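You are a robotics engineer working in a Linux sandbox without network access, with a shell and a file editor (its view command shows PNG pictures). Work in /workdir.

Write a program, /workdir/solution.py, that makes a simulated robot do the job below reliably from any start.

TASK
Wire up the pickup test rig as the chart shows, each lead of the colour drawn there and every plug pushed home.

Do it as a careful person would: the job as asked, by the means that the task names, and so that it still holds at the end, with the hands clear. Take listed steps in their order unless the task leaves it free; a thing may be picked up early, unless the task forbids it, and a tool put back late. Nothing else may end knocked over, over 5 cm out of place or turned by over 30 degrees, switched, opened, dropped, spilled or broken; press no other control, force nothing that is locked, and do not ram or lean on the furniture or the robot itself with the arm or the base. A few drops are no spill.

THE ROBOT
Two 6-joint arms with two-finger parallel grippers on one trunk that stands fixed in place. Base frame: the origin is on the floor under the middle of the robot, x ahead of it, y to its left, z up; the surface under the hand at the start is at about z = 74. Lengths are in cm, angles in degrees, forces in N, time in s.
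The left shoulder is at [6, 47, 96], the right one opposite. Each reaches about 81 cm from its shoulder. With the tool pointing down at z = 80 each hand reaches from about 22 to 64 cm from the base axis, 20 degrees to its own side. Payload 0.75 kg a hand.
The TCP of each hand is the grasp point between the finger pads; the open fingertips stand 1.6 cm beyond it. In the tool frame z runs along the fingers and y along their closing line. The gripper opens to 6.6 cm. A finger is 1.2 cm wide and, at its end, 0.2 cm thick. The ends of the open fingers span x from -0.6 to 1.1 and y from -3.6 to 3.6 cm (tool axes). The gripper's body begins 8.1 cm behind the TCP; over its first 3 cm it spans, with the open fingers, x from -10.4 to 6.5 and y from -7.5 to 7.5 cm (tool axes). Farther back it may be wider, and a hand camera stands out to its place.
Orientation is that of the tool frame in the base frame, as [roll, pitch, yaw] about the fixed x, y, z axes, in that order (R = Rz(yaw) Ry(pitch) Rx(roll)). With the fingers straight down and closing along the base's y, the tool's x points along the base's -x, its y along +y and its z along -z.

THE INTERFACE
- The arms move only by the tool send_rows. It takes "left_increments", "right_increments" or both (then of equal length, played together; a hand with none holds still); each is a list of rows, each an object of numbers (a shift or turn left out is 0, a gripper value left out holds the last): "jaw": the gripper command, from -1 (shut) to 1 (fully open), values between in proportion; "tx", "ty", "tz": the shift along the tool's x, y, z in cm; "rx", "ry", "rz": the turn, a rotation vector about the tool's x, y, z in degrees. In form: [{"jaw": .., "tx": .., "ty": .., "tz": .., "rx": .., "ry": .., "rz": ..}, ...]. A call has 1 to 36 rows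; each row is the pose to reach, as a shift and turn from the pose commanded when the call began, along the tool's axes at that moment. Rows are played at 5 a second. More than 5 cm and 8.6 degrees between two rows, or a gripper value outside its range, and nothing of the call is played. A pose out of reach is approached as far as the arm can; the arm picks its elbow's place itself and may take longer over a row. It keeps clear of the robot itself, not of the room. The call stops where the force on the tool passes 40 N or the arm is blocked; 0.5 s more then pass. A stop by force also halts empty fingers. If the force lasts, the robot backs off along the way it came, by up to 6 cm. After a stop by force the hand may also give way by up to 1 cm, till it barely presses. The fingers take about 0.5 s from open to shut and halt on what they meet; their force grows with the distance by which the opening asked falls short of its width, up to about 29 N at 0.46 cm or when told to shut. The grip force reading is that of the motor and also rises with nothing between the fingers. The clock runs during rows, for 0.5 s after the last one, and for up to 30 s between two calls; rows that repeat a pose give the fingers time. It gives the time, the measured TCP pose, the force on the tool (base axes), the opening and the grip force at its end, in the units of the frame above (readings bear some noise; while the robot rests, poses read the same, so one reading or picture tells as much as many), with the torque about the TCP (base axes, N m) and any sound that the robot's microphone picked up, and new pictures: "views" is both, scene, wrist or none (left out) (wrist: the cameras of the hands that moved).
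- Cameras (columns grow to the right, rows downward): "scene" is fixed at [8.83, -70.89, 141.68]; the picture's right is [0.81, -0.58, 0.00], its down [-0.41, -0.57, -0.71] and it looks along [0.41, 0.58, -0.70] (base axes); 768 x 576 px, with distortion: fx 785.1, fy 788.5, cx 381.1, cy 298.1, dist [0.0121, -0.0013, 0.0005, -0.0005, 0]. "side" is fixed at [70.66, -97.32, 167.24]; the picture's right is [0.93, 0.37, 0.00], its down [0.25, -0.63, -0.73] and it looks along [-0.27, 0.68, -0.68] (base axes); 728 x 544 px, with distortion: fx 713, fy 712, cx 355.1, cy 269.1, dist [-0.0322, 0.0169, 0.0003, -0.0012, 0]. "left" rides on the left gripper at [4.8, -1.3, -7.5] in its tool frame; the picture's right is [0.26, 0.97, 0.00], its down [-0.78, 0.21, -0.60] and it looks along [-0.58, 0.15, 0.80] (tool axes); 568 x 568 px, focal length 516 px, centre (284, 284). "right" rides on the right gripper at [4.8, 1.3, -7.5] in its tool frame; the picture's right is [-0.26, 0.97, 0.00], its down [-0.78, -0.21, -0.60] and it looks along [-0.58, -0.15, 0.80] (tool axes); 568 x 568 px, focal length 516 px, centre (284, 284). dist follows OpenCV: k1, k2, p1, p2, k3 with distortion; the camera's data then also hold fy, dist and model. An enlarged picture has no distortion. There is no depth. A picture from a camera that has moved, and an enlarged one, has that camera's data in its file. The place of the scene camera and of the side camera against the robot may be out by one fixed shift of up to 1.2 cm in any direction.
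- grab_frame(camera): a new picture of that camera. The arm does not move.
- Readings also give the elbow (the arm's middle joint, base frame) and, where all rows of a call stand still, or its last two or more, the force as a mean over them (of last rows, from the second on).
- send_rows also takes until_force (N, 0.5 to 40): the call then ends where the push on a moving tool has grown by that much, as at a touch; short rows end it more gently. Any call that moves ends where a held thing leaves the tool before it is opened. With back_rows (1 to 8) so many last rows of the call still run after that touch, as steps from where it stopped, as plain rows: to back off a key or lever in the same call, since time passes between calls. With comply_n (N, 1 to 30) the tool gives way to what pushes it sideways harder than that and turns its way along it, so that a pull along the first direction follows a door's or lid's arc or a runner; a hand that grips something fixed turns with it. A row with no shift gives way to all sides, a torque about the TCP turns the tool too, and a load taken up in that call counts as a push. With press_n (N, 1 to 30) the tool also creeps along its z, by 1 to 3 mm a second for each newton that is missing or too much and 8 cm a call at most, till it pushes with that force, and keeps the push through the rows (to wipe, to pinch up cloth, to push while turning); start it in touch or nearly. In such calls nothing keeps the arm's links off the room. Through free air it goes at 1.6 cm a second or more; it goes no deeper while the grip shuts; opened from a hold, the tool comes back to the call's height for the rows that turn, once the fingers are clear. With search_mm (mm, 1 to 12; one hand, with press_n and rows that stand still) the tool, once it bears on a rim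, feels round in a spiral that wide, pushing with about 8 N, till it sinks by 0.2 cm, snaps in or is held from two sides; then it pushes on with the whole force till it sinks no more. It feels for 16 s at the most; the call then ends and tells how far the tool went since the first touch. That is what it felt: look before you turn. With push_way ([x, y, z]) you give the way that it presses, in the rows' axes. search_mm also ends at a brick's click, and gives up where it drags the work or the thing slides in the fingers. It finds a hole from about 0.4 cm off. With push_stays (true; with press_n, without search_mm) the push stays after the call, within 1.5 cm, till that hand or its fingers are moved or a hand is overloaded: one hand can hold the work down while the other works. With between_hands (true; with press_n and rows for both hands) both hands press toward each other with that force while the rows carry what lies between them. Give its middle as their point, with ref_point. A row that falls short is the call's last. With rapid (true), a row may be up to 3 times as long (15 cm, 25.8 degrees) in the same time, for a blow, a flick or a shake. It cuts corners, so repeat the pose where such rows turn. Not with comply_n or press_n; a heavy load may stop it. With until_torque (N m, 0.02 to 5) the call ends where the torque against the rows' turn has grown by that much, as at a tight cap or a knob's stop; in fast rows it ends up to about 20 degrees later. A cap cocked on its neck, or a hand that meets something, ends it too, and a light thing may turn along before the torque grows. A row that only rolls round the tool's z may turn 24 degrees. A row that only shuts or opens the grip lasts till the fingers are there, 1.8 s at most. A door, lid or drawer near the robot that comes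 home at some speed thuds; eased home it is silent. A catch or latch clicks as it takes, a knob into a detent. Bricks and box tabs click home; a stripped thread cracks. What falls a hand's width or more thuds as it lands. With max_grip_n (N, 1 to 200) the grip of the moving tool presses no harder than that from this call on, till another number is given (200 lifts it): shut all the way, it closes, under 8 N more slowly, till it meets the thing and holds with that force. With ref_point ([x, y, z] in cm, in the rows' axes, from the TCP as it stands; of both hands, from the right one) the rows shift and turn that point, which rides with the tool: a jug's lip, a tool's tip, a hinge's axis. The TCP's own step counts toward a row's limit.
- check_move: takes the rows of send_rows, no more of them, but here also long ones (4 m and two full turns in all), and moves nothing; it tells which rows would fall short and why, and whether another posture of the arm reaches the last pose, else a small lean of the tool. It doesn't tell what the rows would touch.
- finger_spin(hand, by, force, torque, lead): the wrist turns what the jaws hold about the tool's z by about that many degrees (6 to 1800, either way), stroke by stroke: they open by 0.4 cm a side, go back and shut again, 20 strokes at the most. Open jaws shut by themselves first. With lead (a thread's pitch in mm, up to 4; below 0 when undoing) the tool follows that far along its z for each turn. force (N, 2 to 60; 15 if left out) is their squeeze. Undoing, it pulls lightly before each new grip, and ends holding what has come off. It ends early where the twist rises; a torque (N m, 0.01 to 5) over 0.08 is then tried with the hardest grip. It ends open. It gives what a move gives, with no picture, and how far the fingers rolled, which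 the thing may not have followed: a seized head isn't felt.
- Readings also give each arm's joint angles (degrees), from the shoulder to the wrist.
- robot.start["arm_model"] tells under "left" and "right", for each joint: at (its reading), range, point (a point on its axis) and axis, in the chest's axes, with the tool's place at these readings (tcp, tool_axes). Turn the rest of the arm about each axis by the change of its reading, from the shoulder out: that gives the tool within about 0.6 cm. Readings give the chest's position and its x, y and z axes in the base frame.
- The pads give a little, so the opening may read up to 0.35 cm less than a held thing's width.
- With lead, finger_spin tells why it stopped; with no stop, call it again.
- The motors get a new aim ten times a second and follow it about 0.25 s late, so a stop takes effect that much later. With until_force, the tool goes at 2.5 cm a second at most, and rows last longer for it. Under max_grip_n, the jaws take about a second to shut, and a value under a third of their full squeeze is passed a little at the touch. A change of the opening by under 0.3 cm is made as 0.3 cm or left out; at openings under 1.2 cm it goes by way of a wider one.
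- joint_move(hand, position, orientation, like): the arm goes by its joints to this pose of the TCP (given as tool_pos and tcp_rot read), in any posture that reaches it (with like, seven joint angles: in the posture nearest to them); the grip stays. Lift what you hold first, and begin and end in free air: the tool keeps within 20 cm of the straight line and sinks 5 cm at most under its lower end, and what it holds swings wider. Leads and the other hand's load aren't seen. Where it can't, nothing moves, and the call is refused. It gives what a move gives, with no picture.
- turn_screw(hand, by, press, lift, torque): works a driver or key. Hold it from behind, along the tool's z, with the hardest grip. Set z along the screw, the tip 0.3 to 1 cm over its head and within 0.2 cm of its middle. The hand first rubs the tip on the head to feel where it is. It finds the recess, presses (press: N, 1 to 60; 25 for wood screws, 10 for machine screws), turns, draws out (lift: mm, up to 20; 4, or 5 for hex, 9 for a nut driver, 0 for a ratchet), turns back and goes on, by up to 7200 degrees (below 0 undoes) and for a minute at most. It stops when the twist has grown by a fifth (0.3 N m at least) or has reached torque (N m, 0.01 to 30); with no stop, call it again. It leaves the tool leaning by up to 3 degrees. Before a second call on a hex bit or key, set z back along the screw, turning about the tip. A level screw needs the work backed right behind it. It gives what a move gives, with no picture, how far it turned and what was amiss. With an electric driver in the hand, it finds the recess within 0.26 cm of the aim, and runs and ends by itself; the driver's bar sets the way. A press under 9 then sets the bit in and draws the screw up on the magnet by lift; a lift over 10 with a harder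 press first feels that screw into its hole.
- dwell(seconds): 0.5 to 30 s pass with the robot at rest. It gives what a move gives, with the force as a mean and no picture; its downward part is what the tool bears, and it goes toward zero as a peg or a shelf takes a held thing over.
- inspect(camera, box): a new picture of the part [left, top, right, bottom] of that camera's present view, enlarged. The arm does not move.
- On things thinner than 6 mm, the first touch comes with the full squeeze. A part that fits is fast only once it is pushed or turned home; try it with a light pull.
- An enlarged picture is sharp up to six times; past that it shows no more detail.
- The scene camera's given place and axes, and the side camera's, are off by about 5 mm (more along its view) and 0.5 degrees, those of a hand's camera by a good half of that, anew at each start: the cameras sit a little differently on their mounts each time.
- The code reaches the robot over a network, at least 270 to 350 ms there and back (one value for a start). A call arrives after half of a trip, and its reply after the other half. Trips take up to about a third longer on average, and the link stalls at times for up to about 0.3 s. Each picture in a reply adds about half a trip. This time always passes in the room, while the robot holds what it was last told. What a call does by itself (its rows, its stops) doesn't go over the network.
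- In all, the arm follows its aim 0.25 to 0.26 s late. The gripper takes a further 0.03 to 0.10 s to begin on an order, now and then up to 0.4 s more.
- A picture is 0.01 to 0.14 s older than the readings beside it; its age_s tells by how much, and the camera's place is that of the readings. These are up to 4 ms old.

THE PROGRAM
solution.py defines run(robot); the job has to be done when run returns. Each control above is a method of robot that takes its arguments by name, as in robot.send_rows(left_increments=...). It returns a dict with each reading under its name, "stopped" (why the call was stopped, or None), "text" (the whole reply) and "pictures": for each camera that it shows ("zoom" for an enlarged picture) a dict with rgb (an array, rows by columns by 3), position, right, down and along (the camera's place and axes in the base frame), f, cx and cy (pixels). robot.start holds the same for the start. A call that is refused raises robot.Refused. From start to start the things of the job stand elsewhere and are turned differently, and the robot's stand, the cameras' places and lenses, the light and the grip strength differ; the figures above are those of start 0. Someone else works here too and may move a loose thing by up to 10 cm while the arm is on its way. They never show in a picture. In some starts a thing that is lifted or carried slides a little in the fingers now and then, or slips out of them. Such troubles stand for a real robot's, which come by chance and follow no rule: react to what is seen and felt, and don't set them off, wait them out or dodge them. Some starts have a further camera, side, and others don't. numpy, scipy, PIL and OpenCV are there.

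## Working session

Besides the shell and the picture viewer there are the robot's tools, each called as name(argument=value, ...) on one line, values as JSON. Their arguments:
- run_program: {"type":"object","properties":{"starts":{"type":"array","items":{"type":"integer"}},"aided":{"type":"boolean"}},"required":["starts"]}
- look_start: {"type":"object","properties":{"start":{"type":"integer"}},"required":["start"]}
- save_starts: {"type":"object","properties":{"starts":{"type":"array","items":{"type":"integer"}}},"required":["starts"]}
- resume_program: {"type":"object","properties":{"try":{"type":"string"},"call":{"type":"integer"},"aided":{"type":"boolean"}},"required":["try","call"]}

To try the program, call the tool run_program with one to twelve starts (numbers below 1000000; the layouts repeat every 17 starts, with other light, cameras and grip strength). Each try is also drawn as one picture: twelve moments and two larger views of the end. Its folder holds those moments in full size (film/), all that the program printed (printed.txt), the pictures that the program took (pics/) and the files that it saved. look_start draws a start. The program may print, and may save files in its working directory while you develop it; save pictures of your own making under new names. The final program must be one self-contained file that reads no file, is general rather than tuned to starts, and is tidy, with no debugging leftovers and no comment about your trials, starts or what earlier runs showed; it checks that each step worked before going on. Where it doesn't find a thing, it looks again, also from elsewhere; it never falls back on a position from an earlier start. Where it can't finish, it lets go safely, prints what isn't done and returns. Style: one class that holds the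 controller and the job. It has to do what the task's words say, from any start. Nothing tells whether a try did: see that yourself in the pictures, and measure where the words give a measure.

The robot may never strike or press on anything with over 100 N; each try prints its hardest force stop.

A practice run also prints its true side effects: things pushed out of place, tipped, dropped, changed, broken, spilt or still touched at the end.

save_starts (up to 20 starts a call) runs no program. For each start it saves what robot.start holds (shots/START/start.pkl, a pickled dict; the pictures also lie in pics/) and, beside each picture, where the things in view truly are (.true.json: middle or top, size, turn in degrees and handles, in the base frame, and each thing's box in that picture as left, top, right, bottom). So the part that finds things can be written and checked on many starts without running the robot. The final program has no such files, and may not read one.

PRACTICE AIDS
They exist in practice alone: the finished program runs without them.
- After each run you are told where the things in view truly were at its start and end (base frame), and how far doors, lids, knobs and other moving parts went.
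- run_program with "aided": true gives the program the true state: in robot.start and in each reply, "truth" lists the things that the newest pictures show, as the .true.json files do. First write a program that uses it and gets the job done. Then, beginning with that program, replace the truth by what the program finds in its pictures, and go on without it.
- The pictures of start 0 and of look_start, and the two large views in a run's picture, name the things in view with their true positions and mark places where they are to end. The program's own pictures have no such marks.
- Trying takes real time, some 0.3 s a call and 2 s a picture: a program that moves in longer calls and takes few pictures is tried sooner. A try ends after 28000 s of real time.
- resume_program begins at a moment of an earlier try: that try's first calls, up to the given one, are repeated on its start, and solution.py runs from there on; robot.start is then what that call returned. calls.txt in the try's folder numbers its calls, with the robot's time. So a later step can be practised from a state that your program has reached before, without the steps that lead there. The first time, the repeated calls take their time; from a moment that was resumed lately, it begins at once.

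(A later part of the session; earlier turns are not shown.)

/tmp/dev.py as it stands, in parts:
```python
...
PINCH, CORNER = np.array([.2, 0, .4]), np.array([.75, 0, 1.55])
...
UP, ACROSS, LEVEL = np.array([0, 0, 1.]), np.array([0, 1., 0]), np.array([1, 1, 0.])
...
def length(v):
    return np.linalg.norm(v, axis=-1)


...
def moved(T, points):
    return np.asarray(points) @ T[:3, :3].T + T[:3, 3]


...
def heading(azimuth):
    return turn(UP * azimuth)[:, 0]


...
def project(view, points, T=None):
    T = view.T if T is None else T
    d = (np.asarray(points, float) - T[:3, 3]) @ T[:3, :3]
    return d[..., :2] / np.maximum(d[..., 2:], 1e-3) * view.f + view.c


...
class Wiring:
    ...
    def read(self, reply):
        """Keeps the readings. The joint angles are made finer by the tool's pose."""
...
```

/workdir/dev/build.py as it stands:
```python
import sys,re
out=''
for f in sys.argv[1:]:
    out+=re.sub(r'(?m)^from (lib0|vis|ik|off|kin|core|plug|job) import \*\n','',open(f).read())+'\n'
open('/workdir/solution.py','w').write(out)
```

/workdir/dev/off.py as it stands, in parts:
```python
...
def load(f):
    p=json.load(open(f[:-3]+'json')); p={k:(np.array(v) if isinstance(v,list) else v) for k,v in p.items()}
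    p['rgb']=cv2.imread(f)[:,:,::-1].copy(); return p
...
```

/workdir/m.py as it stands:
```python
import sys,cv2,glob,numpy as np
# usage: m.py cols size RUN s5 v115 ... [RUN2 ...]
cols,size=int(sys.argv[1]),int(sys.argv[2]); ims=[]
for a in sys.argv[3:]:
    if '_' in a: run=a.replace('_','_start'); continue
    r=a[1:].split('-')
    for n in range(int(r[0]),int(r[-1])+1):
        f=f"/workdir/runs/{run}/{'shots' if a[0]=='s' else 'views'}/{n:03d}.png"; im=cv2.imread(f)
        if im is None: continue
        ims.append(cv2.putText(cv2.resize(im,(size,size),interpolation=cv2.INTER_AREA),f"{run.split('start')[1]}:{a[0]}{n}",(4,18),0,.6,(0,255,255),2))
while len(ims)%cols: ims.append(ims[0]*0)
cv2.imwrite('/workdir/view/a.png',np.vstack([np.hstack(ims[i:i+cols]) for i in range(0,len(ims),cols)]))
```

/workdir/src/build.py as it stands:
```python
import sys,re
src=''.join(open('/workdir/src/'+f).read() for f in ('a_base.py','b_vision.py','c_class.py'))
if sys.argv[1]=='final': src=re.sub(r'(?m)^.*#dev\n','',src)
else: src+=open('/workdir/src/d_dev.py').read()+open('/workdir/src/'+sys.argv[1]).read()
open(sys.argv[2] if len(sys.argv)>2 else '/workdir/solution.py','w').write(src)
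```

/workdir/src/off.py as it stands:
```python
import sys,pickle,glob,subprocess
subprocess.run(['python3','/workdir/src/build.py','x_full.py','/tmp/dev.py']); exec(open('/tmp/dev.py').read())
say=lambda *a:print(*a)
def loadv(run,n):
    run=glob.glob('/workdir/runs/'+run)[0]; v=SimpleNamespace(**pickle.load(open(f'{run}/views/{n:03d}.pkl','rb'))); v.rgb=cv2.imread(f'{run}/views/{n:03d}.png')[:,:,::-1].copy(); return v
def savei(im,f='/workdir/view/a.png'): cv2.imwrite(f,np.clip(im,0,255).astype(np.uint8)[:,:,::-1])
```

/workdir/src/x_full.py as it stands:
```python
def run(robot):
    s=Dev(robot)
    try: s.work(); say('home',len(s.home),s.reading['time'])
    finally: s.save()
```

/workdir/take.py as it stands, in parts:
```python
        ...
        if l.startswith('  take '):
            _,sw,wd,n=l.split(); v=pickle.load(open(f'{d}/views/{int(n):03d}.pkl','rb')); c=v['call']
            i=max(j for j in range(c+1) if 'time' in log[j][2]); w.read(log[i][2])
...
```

View /workdir/view/a.png

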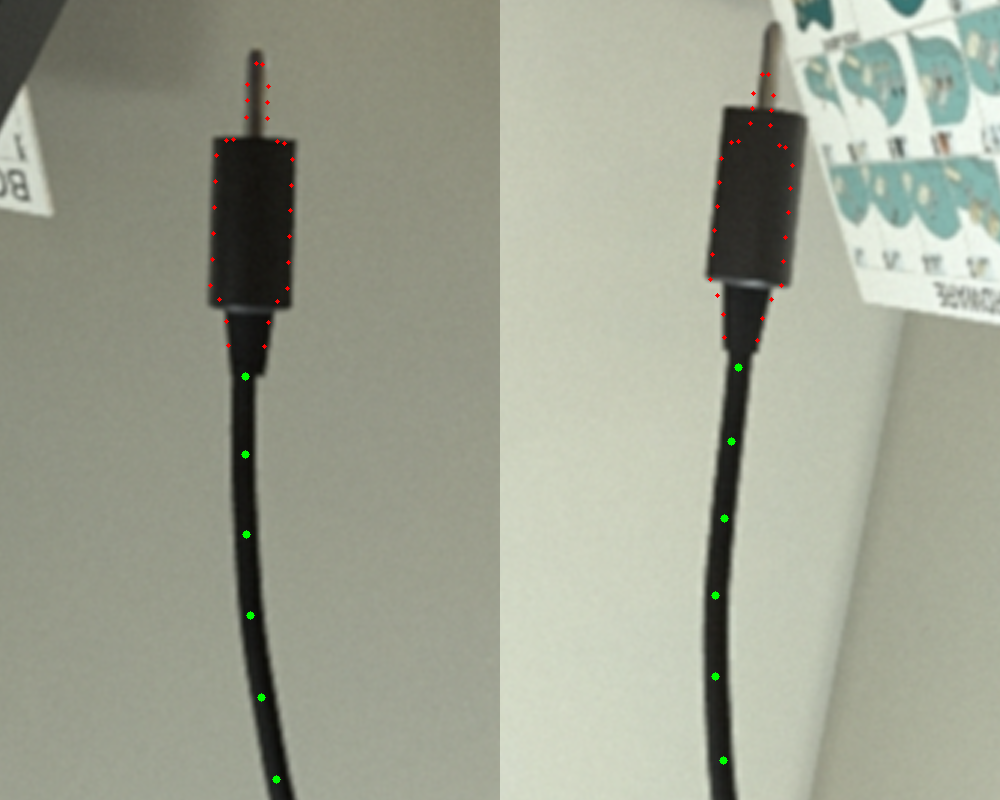

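```bash
cd /workdir; cat > /tmp/a.py <<'E'
exec(open('/workdir/src/off.py').read())
import re
for n in (117,118,119):
    v=loadv('041_start42',n); print([(t.get('centre')) for t in v.truth if 'black plug' in str(t.get('name'))])
rows=[]
for d in sorted(glob.glob('/workdir/runs/041_start*')+glob.glob('/workdir/runs/037_start*')+glob.glob('/workdir/runs/040_start*')):
    L=open(d+'/say.txt').read().split('\n')
    for i,l in enumerate(L):
        if l.startswith('=='): col=re.search('yellow|blue|green|black|red',l).group(0)
        if l.startswith(' step'): step=l; k=0
        if l.startswith('  hanging'):
            k+=1; ns=[int(x) for x in re.search(r'\[(\d+), (\d+)\]',l).groups()]
            sc=re.search(r'\], ([\d.]+)\)',l)
            if not sc: continue
            vs=[pickle.load(open(f'{d}/views/{n:03d}.pkl','rb')) for n in ns]
            T=[[np.array(t['centre']) for t in v['truth'] if t['name']==col+' plug' and t['centre'][2]>84] for v in vs]
            if not T[0] or not T[1]: continue
            a,b=[min(t,key=lambda p:p[2]) for t in T]
            rows.append(('dangle' if '[] []' in step else 'second',k,length(a-b),float(sc.group(1)),d[14:],ns,col,b-a))
for kind in ('dangle','second'):
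    for k in (1,2):
        R=[r for r in rows if r[0]==kind and r[1]==k]; m=np.array([r[2] for r in R]); s=np.array([r[3] for r in R])
        if len(R): print(kind,k,len(R),'move',np.percentile(m,[50,80,95,100]),'score',np.percentile(s,[0,5,20,50]))
for r in sorted(rows,key=lambda r:-r[2])[:14]: print(r[:2],round(r[2],2),*r[3:])
E
python3 /tmp/a.py
```

```text
[[30.3, 0.9, 79.3], [30.3, 7.1, 79.3]]
[[30.3, 0.9, 79.3], [30.3, 7.1, 79.3]]
[[30.3, 0.9, 79.3], [30.3, 7.1, 79.3]]
dangle 1 140 move [0.   0.22 0.46 2.62] score [0.53 0.6  0.7  0.74]
dangle 2 29 move [0. 0. 0. 0.] score [0.57 0.63 0.71 0.74]
second 1 120 move [0.1  0.1  0.14 0.2 ] score [0.6  0.72 0.74 0.76]
second 2 6 move [0.1  0.1  0.15 0.17] score [0.72 0.73 0.75 0.76]
('dangle', 1) 2.62 0.58 041_start35 [46, 47] blue [ 0.1 -2.6 -0.3]
('dangle', 1) 0.88 0.6 041_start34 [97, 98] black [-0.8  0.2 -0.3]
('dangle', 1) 0.88 0.58 037_start49 [101, 102] black [-0.3 -0.8 -0.2]
('dangle', 1) 0.62 0.75 041_start37 [46, 47] blue [-0.1  0.6 -0.1]
('dangle', 1) 0.54 0.65 037_start53 [107, 108] black [-0.4  0.3 -0.2]
('dangle', 1) 0.51 0.75 037_start43 [48, 49] blue [-0.5 -0.1  0. ]
('dangle', 1) 0.46 0.74 037_start56 [47, 48] blue [ 0.1  0.4 -0.2]
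('dangle', 1) 0.46 0.72 037_start52 [47, 48] blue [-0.4 -0.2 -0.1]
('dangle', 1) 0.46 0.74 041_start45 [46, 47] blue [-0.4 -0.2 -0.1]
('dangle', 1) 0.42 0.72 037_start51 [47, 48] blue [-0.4 -0.1 -0.1]
('dangle', 1) 0.41 0.74 037_start41 [47, 48] blue [ 0.   0.4 -0.1]
('dangle', 1) 0.41 0.73 041_start41 [194, 195] red [ 0.   0.4 -0.1]
('dangle', 1) 0.37 0.76 037_start45 [191, 192] red [-0.3 -0.2 -0.1]
('dangle', 1) 0.37 0.65 041_start36 [91, 92] black [-0.3  0.1 -0.2]
```

```bash
cd /workdir; awk '/==.*red/{p=1} p' runs/041_start38/say.txt | grep -v "pick view\|table views\|approach\|found" | cut -c1-150 | awk '/battery.\] \[\] None cord/{q=1} q' | head -64
```

```text
 step red ['battery'] [] None cord call 529 t 1412.0
  hanging [178, 179] [([0.31, 0.23, -0.42], [0.04, -0.02, -1. ], 0.74)]
  take -30 1.24 180
  take 20 1.11 181
 step red ['battery'] [] plug None call 550 t 1458.0
  carried [-0.01 -0.04 -0.06] [[-3.4, 0.7, 1.1]]
  in hand 184 [0.07 -0.01 0.88] was [0.25 -0. 1.03] tilt 49.43 50.02 0.64
  ref 185 stroke err [0.16 0.21 -0.04] hole [0.3 -0.08 -0.04] seen [0.24 -0.08 0. ]
  try [0. 0.] got [-0.06 0.02 -0.23]
   press 6.0 tilt 47.99 [0.04 -0.01 -0.24] F [-6.56 -2.69 16.1 ] 1.07
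   shift 5 186
   press 12.0 tilt 47.99 [0. 0. -0.27] F [-7.38 -3.58 22.1 ] 1.07
   press 15.0 tilt 47.99 [0.05 -0. -0.3 ] F [-5.06 -5.18 24.8 ] 1.07
   press 17.0 tilt 50.49 [-0.04 0.03 -0.36] F [-4.66 -3.95 24.1 ] 1.07
   press 18.0 tilt 47.99 [-0.19 0.03 -0.54] F [-5.98 -5.41 28.2 ] 1.07
   press 18.0 tilt 45.49 [-0.24 0.03 -0.61] F [-9.93 -5.59 26.4 ] 1.07
   press 20.0 tilt 50.49 [-0.16 0.04 -0.7 ] F [-7.75 -5.99 30.6 ] 1.07
   press 20.06 tilt 47.99 [-0.21 0.03 -0.84] F [-6.33 -5.19 27.2 ] 1.07
   press 19.93 tilt 47.99 [-0.21 0.02 -0.92] F [-5.74 -3.07 27.1 ] 1.07
   press 22.0 tilt 50.49 [-0.19 0.06 -1.14] F [-8.92 -5.08 33.3 ] 1.07
   press 22.0 tilt 45.49 [-0.22 0.06 -1.1 ] F [-11.38 -6.17 37.1 ] 1.07
   TEXT ['stopped in row 9 (left hand): the force on the tool passed its limit at 40 N (the readings are from after the ']
  corner 0.09
  sleeve 3.55 0.21 187
  sleeve 3.0 0.0 188
  sleeve 2.45 0.0 189
  sleeve 3.55 0.0 190
  sleeve 3.0 0.0 191
  sleeve 2.45 0.0 192
FAIL the plug does not snap into amp power call 608 [0.0, 2.94]
  shot 7
 step red ['battery', 'amp power'] ['amp power'] None None call 617 t 1578.7
FAIL the left hand does not have the plug call 621 [0.0, 2.94]
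  shot 8
 step red ['battery'] [] None None call 626 t 1602.0
   press -3.0 tilt 50.0 [0.08 -0. -0.02] F [7.97 6.02 -12.3 ] 1.07
   press -6.0 tilt 50.0 [0.08 0.01 0.08] F [5.71 2.02 -11.8 ] 1.07
   press -9.0 tilt 50.0 [0.07 0.05 0.24] F [4.76 2.33 -13.6 ] 1.07
   TEXT ['heard: pop']
   press -12.0 tilt 50.0 [0.39 0.44 1.82] F [0.6 0.22 -4. ] 1.07
 step red [] [] plug None call 637 t 1627.6
  hanging [193, 194] [([-6.31, -2.9, 0.99], [0.4, 0.28, -0.88], 0.7)]
  hanging [195, 196] [([0.09, 0.11, 0.09], [0.37, 0.3, -0.88], 0.75), ([-0.69, -1.11, 0.77], [-0.39, -0.87, -0.3 ], 0.49)]
  pinch [29.13 -2.28 108.36] kink 0.45 azimuth 100 [-3.96 -2.99 7.28]
FAIL the right hand does not have the cord call 647 [1.07, 0.0]
  shot 9
 step red [] [] plug None call 652 t 1683.7
  hanging [198, 199] [([-6.01, -2.67, 1.28], [0.39, 0.25, -0.89], 0.71)]
  hanging [200, 201] [([-0.04, -0.08, 0.04], [0.36, 0.23, -0.9 ], 0.72)]
  pinch [30.16 -0.64 106.81] kink 0.34 azimuth 100 [-3.1 -1.4 5.49]
 step red [] [] plug cord call 662 t 1721.8
  carried [0.4 0.49 -0.36] [[0.9, 0.2, 2.7], [0.4, -0.5, 1.6]]
  in hand 206 [0.01 0. 1.06] was [-0.03 0. 1.02] tilt 49.36 49.79 0.66
  ref 207 stroke err [0.03 0.15 -0.06] hole [0.3 -0.1 -0.06] seen [0.13 -0.08 0. ]
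  try [0. 0.] got [0.02 -0.34 -0.02]
  try [0. 0.] got [-0.09 0.06 -0.3 ]
   press 6.0 tilt 48.26 [-0.02 -0. -0.29] F [-7.94 -1.72 16. ] 1.07
   shift 3 208
   press 12.0 tilt 48.26 [-0.04 -0.01 -0.38] F [-4.64 -2.1 19.7 ] 1.07
   press 15.0 tilt 48.26 [-0.03 0.01 -0.45] F [-8.32 -5.02 24.7 ] 1.07
   press 17.0 tilt 50.76 [-0.03 -0. -0.52] F [-6.87 -4.64 26.6 ] 1.07
   TEXT ['heard: snap']
   press 18.0 tilt 48.26 [-0.29 -0. -1.01] F [-4.79 -2.47 22. ] 1.07
   press 12.0 tilt 48.26 [-0.27 0.03 -1.04] F [-13.32 -5.35 25. ] 1.07
```

```bash
cd /workdir; awk '/==.*red/{p=1} p' runs/041_start38/say.txt | grep -v "pick view\|table views\|approach\|found" | cut -c1-150 | tail -n 34 | head -24; grep -n "approach amp power" runs/041_start38/say.txt; python3 m.py 4 400 041_38 v181 v184-187 s7 v214-219
```

```text
   press 12.0 tilt 48.26 [-0.27 0.03 -1.04] F [-13.32 -5.35 25. ] 1.07
  corner 0.28
 step red ['battery'] [] None cord call 684 t 1773.0
  hanging [210, 211] [([-3., 1.8, -0.05], [-0.3, 0.13, -0.94], 0.76)]
  hanging [213, 214] [([-0.5, 0.21, -0.09], [-0.06, -0.03, -1. ], 0.76)]
  take -30 1.2 215
  take 20 1.13 216
 step red ['battery'] [] plug None call 707 t 1831.2
  carried [-0.05 -0.06 -0.13] [[-3.5, 2.1, 2.3]]
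  in hand 219 [-0.59 -0.04 0.48] was [0.23 0. 1.17] tilt 50.84 49.90 0.61
  ref 220 stroke err [0.23 0.08 0.06] hole [-0.04 -0.04 0.06] seen [0.14 -0.05 0. ]
  try [0. 0.] got [-0.05 0.02 -0.24]
   press 6.0 tilt 49.26 [0.02 0.01 -0.26] F [-7.16 -2.62 16.7 ] 1.07
   shift 3 221
   press 12.0 tilt 49.26 [-0.05 0.03 -0.3 ] F [-4.22 -1.68 19.8 ] 1.07
   press 15.0 tilt 49.26 [-0.07 0.02 -0.39] F [-5.32 -3.43 23.5 ] 1.07
   press 17.0 tilt 51.76 [-0.08 0.04 -0.46] F [-7.34 -3.51 28.1 ] 1.07
   press 18.0 tilt 49.26 [-0.26 0.06 -0.44] F [-12.52 -4.88 32.7 ] 1.07
   press 18.0 tilt 46.76 [-0.27 0.08 -0.48] F [-14.47 -5.71 34.7 ] 1.07
   TEXT ['stopped in row 9 (left hand): the force on the tool passed its limit at 40 N (the readings are from after the ']
  corner 0.12
  sleeve 3.55 0.0 222
  sleeve 3.0 0.0 223
  sleeve 2.45 0.0 224
317:  approach amp power -79.66 50.35
345:  approach amp power -79.66 50.35
388:  approach amp power -79.66 50.35
411:  approach amp power -79.66 50.35
```

View /workdir/view/a.png

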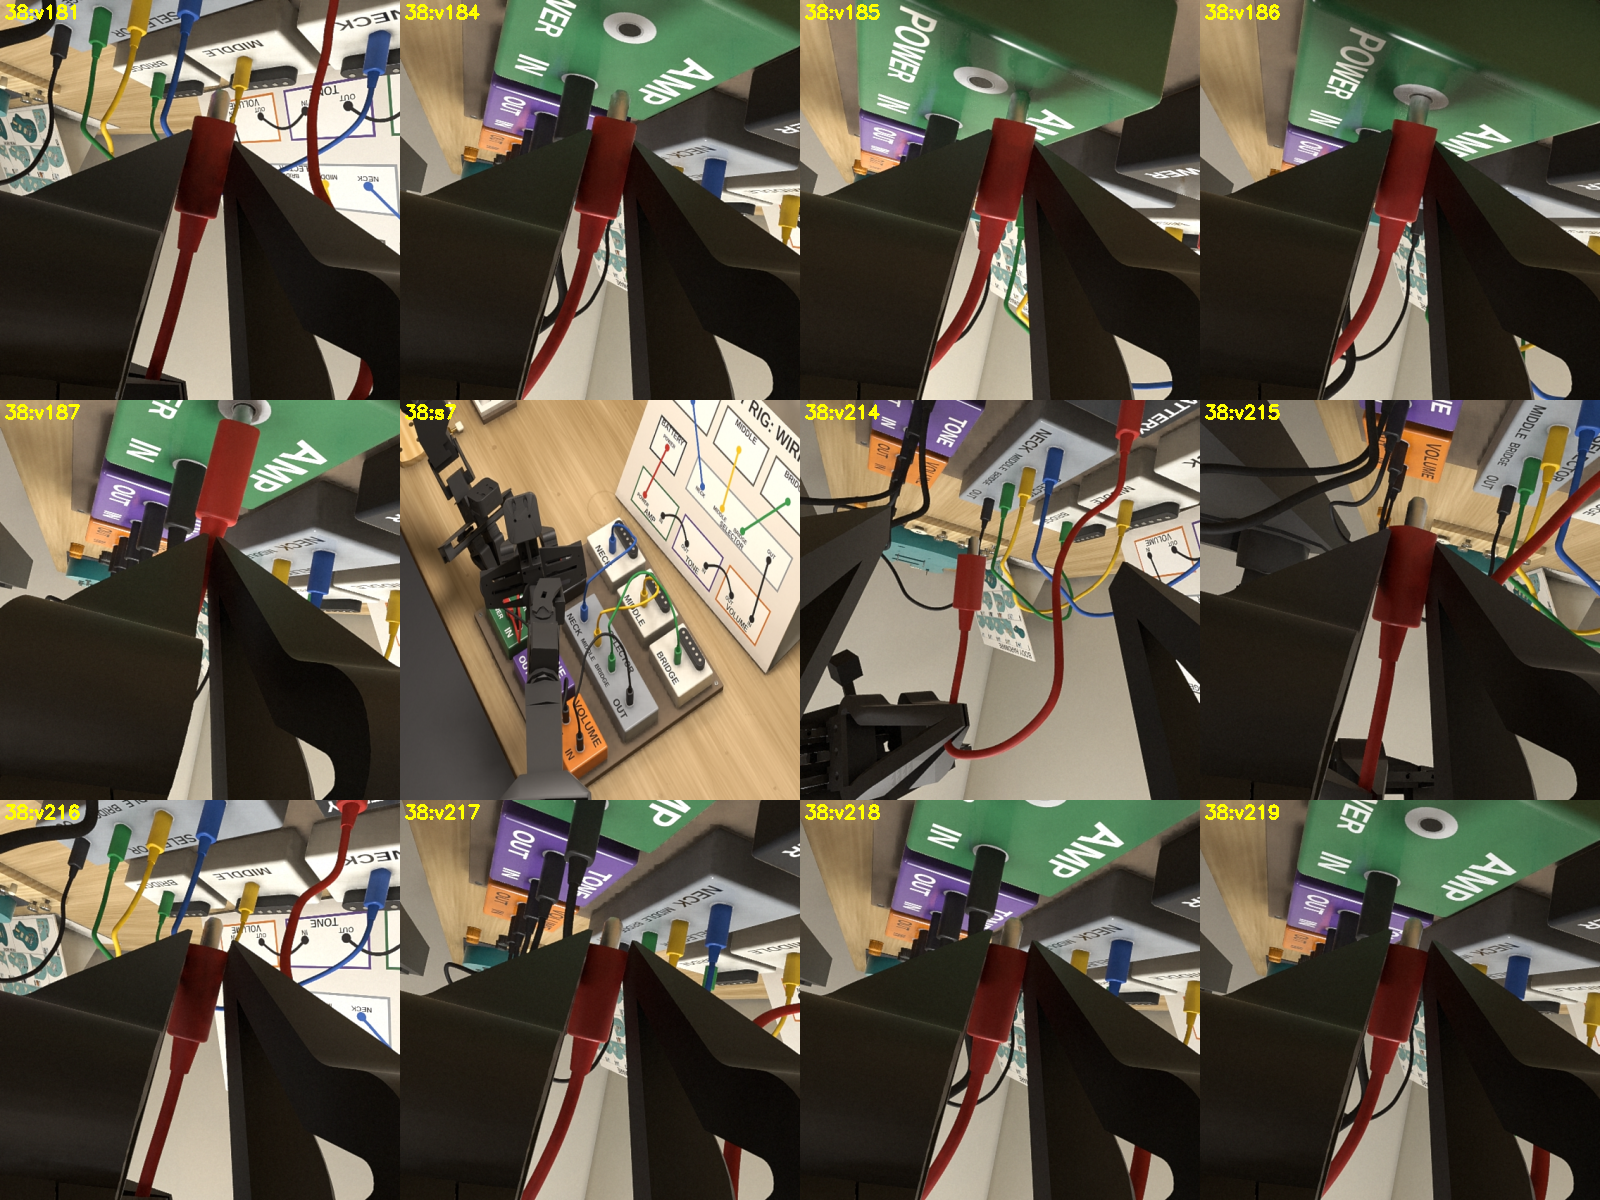

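```bash
cd /workdir; cat > /tmp/a.py <<'E'
exec(open('/workdir/src/off.py').read())
import re
for d in sorted(sum([glob.glob(f'/workdir/runs/0{r}_start*') for r in (35,36,37,38,39,40,41)],[])):
    L=open(d+'/say.txt').read().split('\n'); first=True
    for i,l in enumerate(L):
        if l.startswith('=='): col=re.search('yellow|blue|green|black|red',l).group(0)
        if l.startswith('  approach'): name=' '.join(l.split()[1:-2]); az=float(l.split()[-2]); k=0; snapped=False
        if 'snap' in l and 'TEXT' in l: snapped=True
        if l.startswith('  ref'): ref=int(l.split()[1])
        if l.startswith('  sleeve'):
            k+=1
            if k>2: continue
            h,w,n=l.split()[1:4]
            try: v=pickle.load(open(f'{d}/views/{int(n):03d}.pkl','rb')); r=pickle.load(open(f'{d}/views/{ref:03d}.pkl','rb'))
            except Exception: continue
            if not v['truth']: continue
            rig=[t for t in v['truth'] if 'rig' in t['name']]
            c=moved(v['tool'],CORNER); P=[np.array(t['centre']) for t in v['truth'] if t['name']==col+' plug']
            p=min(P,key=lambda p:length(p-c+UP*1.5)) if P else np.zeros(3)
            nxt=[x for x in L[i+1:i+14]]; ok=next((('snap' in x) for x in nxt if 'snap' in x and 'TEXT' in x or x.startswith(('  sleeve',' step','FAIL'))),None)
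            loc=lambda e:np.array([e@heading(az),e@heading(az+90),e[2]])
            print(d[14:].replace('start',''),col[:3],name[:10],'was' if snapped else '',k,h,w,'v',n,'plug-corner',loc(p-c),'z',p[2],'OK' if ok else '')
E
python3 /tmp/a.py
```

```text
036_33 red battery  1 3.55 0.43 v 195 plug-corner [-0.84 -0.26 -1.74] z 80.1 
036_33 red battery  2 3.55 0.0 v 196 plug-corner [ 5.11  1.07 -4.63] z 77.0 
036_36 red battery  1 3.55 0.21 v 226 plug-corner [-0.31 -0.67 -2.42] z 80.1 
036_36 red battery  2 3.0 0.61 v 227 plug-corner [-0.02 -0.6  -1.55] z 80.1 OK
036_37 red amp power  1 3.55 0.49 v 240 plug-corner [ 0.37 -0.12 -1.83] z 80.0 OK
036_38 yel middle pic  1 3.55 0.5 v 33 plug-corner [-0.36 -0.84 -1.98] z 79.9 OK
037_41 bla amp in  1 3.55 1.08 v 128 plug-corner [ 0.01 -0.71  1.57] z 83.4 
037_41 bla amp in  2 4.0 0.0 v 129 plug-corner [ 5.96 -2.76 -2.79] z 79.3 
037_43 red battery  1 3.55 0.59 v 191 plug-corner [-0.34  0.12 -1.51] z 80.1 OK
039_14 bla tone in was 1 3.55 0.17 v 71 plug-corner [28.94  1.34 -7.34] z 74.6 
039_14 bla tone in was 2 3.0 0.56 v 72 plug-corner [29.08  1.02 -6.51] z 74.6 
039_19 yel middle pic  1 3.55 0.55 v 38 plug-corner [-0.48  0.46 -1.86] z 79.8 OK
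039_53 yel middle pic  1 3.55 0.64 v 40 plug-corner [-0.56  0.42 -1.69] z 79.9 
039_53 yel middle pic  2 3.55 0.44 v 41 plug-corner [-0.76  0.54 -2.22] z 79.9 
039_7 red amp power  1 3.55 0.49 v 47 plug-corner [ 0.14 -0.85 -1.76] z 80.1 OK
040_19 yel middle pic  1 3.55 0.47 v 34 plug-corner [-0.55  0.39 -2.17] z 79.8 
040_19 yel middle pic  2 3.19 0.49 v 35 plug-corner [-0.13  0.48 -1.3 ] z 79.9 OK
040_4 bla tone out was 1 3.55 0.22 v 55 plug-corner [ 0.14  1.37 -2.49] z 79.3 
040_4 bla tone out was 2 3.0 0.55 v 56 plug-corner [ 0.12  1.35 -1.74] z 79.3 
041_38 red amp power  1 3.55 0.21 v 187 plug-corner [ 0.04 -1.08 -1.94] z 80.1 
041_38 red amp power  2 3.0 0.0 v 188 plug-corner [ 1.5  -1.9  -2.09] z 79.1 
041_38 red amp power  1 3.55 0.0 v 222 plug-corner [ 1.44 -1.87 -2.84] z 78.8 
041_38 red amp power  2 3.0 0.0 v 223 plug-corner [ 1.59 -1.75 -2.17] z 78.8 
041_39 gre selector b  1 3.55 0.49 v 90 plug-corner [-0.3  -0.57 -2.37] z 79.6 OK
041_43 yel middle pic  1 3.55 0.55 v 31 plug-corner [-0.25  0.33 -1.94] z 79.9 OK
041_43 gre bridge pic was 1 3.55 0.27 v 78 plug-corner [ 0.2   0.19 -2.85] z 79.3 
041_43 gre bridge pic was 2 3.0 0.62 v 79 plug-corner [ 0.35  0.17 -1.75] z 79.3 
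041_43 red amp power was 1 3.55 0.43 v 187 plug-corner [-0.45  0.13 -2.27] z 79.5 
041_43 red amp power was 2 3.19 0.5 v 188 plug-corner [-0.23  0.15 -1.8 ] z 79.5 
041_45 bla amp in  1 3.55 0.52 v 117 plug-corner [ 0.64  0.18 -1.92] z 79.6 OK
```

```bash
cd /workdir; cat > /tmp/a.py <<'E'
exec(open('/workdir/src/off.py').read())
ims=[]
for run,ns in (('041_start38',(186,187,188)),('036_start33',(194,195,196)),('036_start36',(225,226,227)),('039_start7',(46,47)),('036_start37',(239,240))):
    for n in ns:
        v=loadv(run,n); c=moved(v.tool,CORNER); P=[t for t in v.truth if t['name']=='red plug']; t=min(P,key=lambda t:length(np.array(t['centre'])-c))
        print(run,n,v.call,round(v.width,2),c,t['centre'],{k:t[k] for k in t if k in('top_z','size','size_cm')})
        im=v.rgb.copy(); cv2.circle(im,tuple(project(v,c).astype(int)),3,(0,255,255),-1); im=im[:360,150:450]
        ims.append(cv2.putText(np.ascontiguousarray(im),f'{run[9:]}:{n}',(4,340),0,.7,(255,255,0),2))
while len(ims)%5: ims.append(ims[0]*0)
savei(np.vstack([np.hstack(ims[i:i+5]) for i in range(0,len(ims),5)]))
print(t)
E
python3 /tmp/a.py
```

```text
041_start38 186 561 1.07 [31.62 16.57 79.27] [30.5, 16.4, 80.2] {'size': [1.2, 1.2, 4.6]}
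041_start38 187 579 0.21 [31.35 16.83 82.04] [30.3, 16.6, 80.1] {'size': [1.2, 1.2, 4.6]}
041_start38 188 585 0.0 [31.5  17.02 81.19] [29.9, 15.2, 79.1] {'size': [1.2, 1.2, 4.6]}
036_start33 194 548 1.09 [46.51 15.62 79.23] [46.2, 15.8, 80.1] {'size': [1.2, 1.2, 4.6]}
036_start33 195 562 0.43 [46.76 15.43 81.84] [46.2, 16.1, 80.1] {'size': [1.2, 1.2, 4.6]}
036_start33 196 577 0.0 [46.58 15.72 81.63] [49.5, 11.4, 77.0] {'size': [1.2, 1.2, 4.6]}
036_start36 225 650 1.07 [51.82 11.05 79.53] [51.3, 10.7, 80.2] {'size': [1.2, 1.2, 4.6]}
036_start36 226 664 0.21 [51.84 10.96 82.52] [51.1, 11.0, 80.1] {'size': [1.2, 1.2, 4.6]}
036_start36 227 670 0.61 [51.66 11.3  81.65] [51.1, 11.1, 80.1] {'size': [1.2, 1.2, 4.6]}
039_start7 46 119 1.1 [41.17 21.83 79.55] [40.5, 21.6, 80.2] {'size': [1.2, 1.2, 4.6]}
039_start7 47 137 0.49 [41.25 22.22 81.86] [40.5, 21.8, 80.1] {'size': [1.2, 1.2, 4.6]}
036_start37 239 714 1.22 [35.64 26.74 79.66] [35.6, 26.7, 80.2] {'size': [1.2, 1.2, 4.6]}
036_start37 240 728 0.49 [35.28 27.19 81.83] [35.3, 26.8, 80.0] {'size': [1.2, 1.2, 4.6]}
{'name': 'red plug', 'centre': [35.3, 26.8, 80.0], 'size': [1.2, 1.2, 4.6], 'yaw': -1.0, 'tilt': 3, 'foot_top_z': [77.7, 82.3]}
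```

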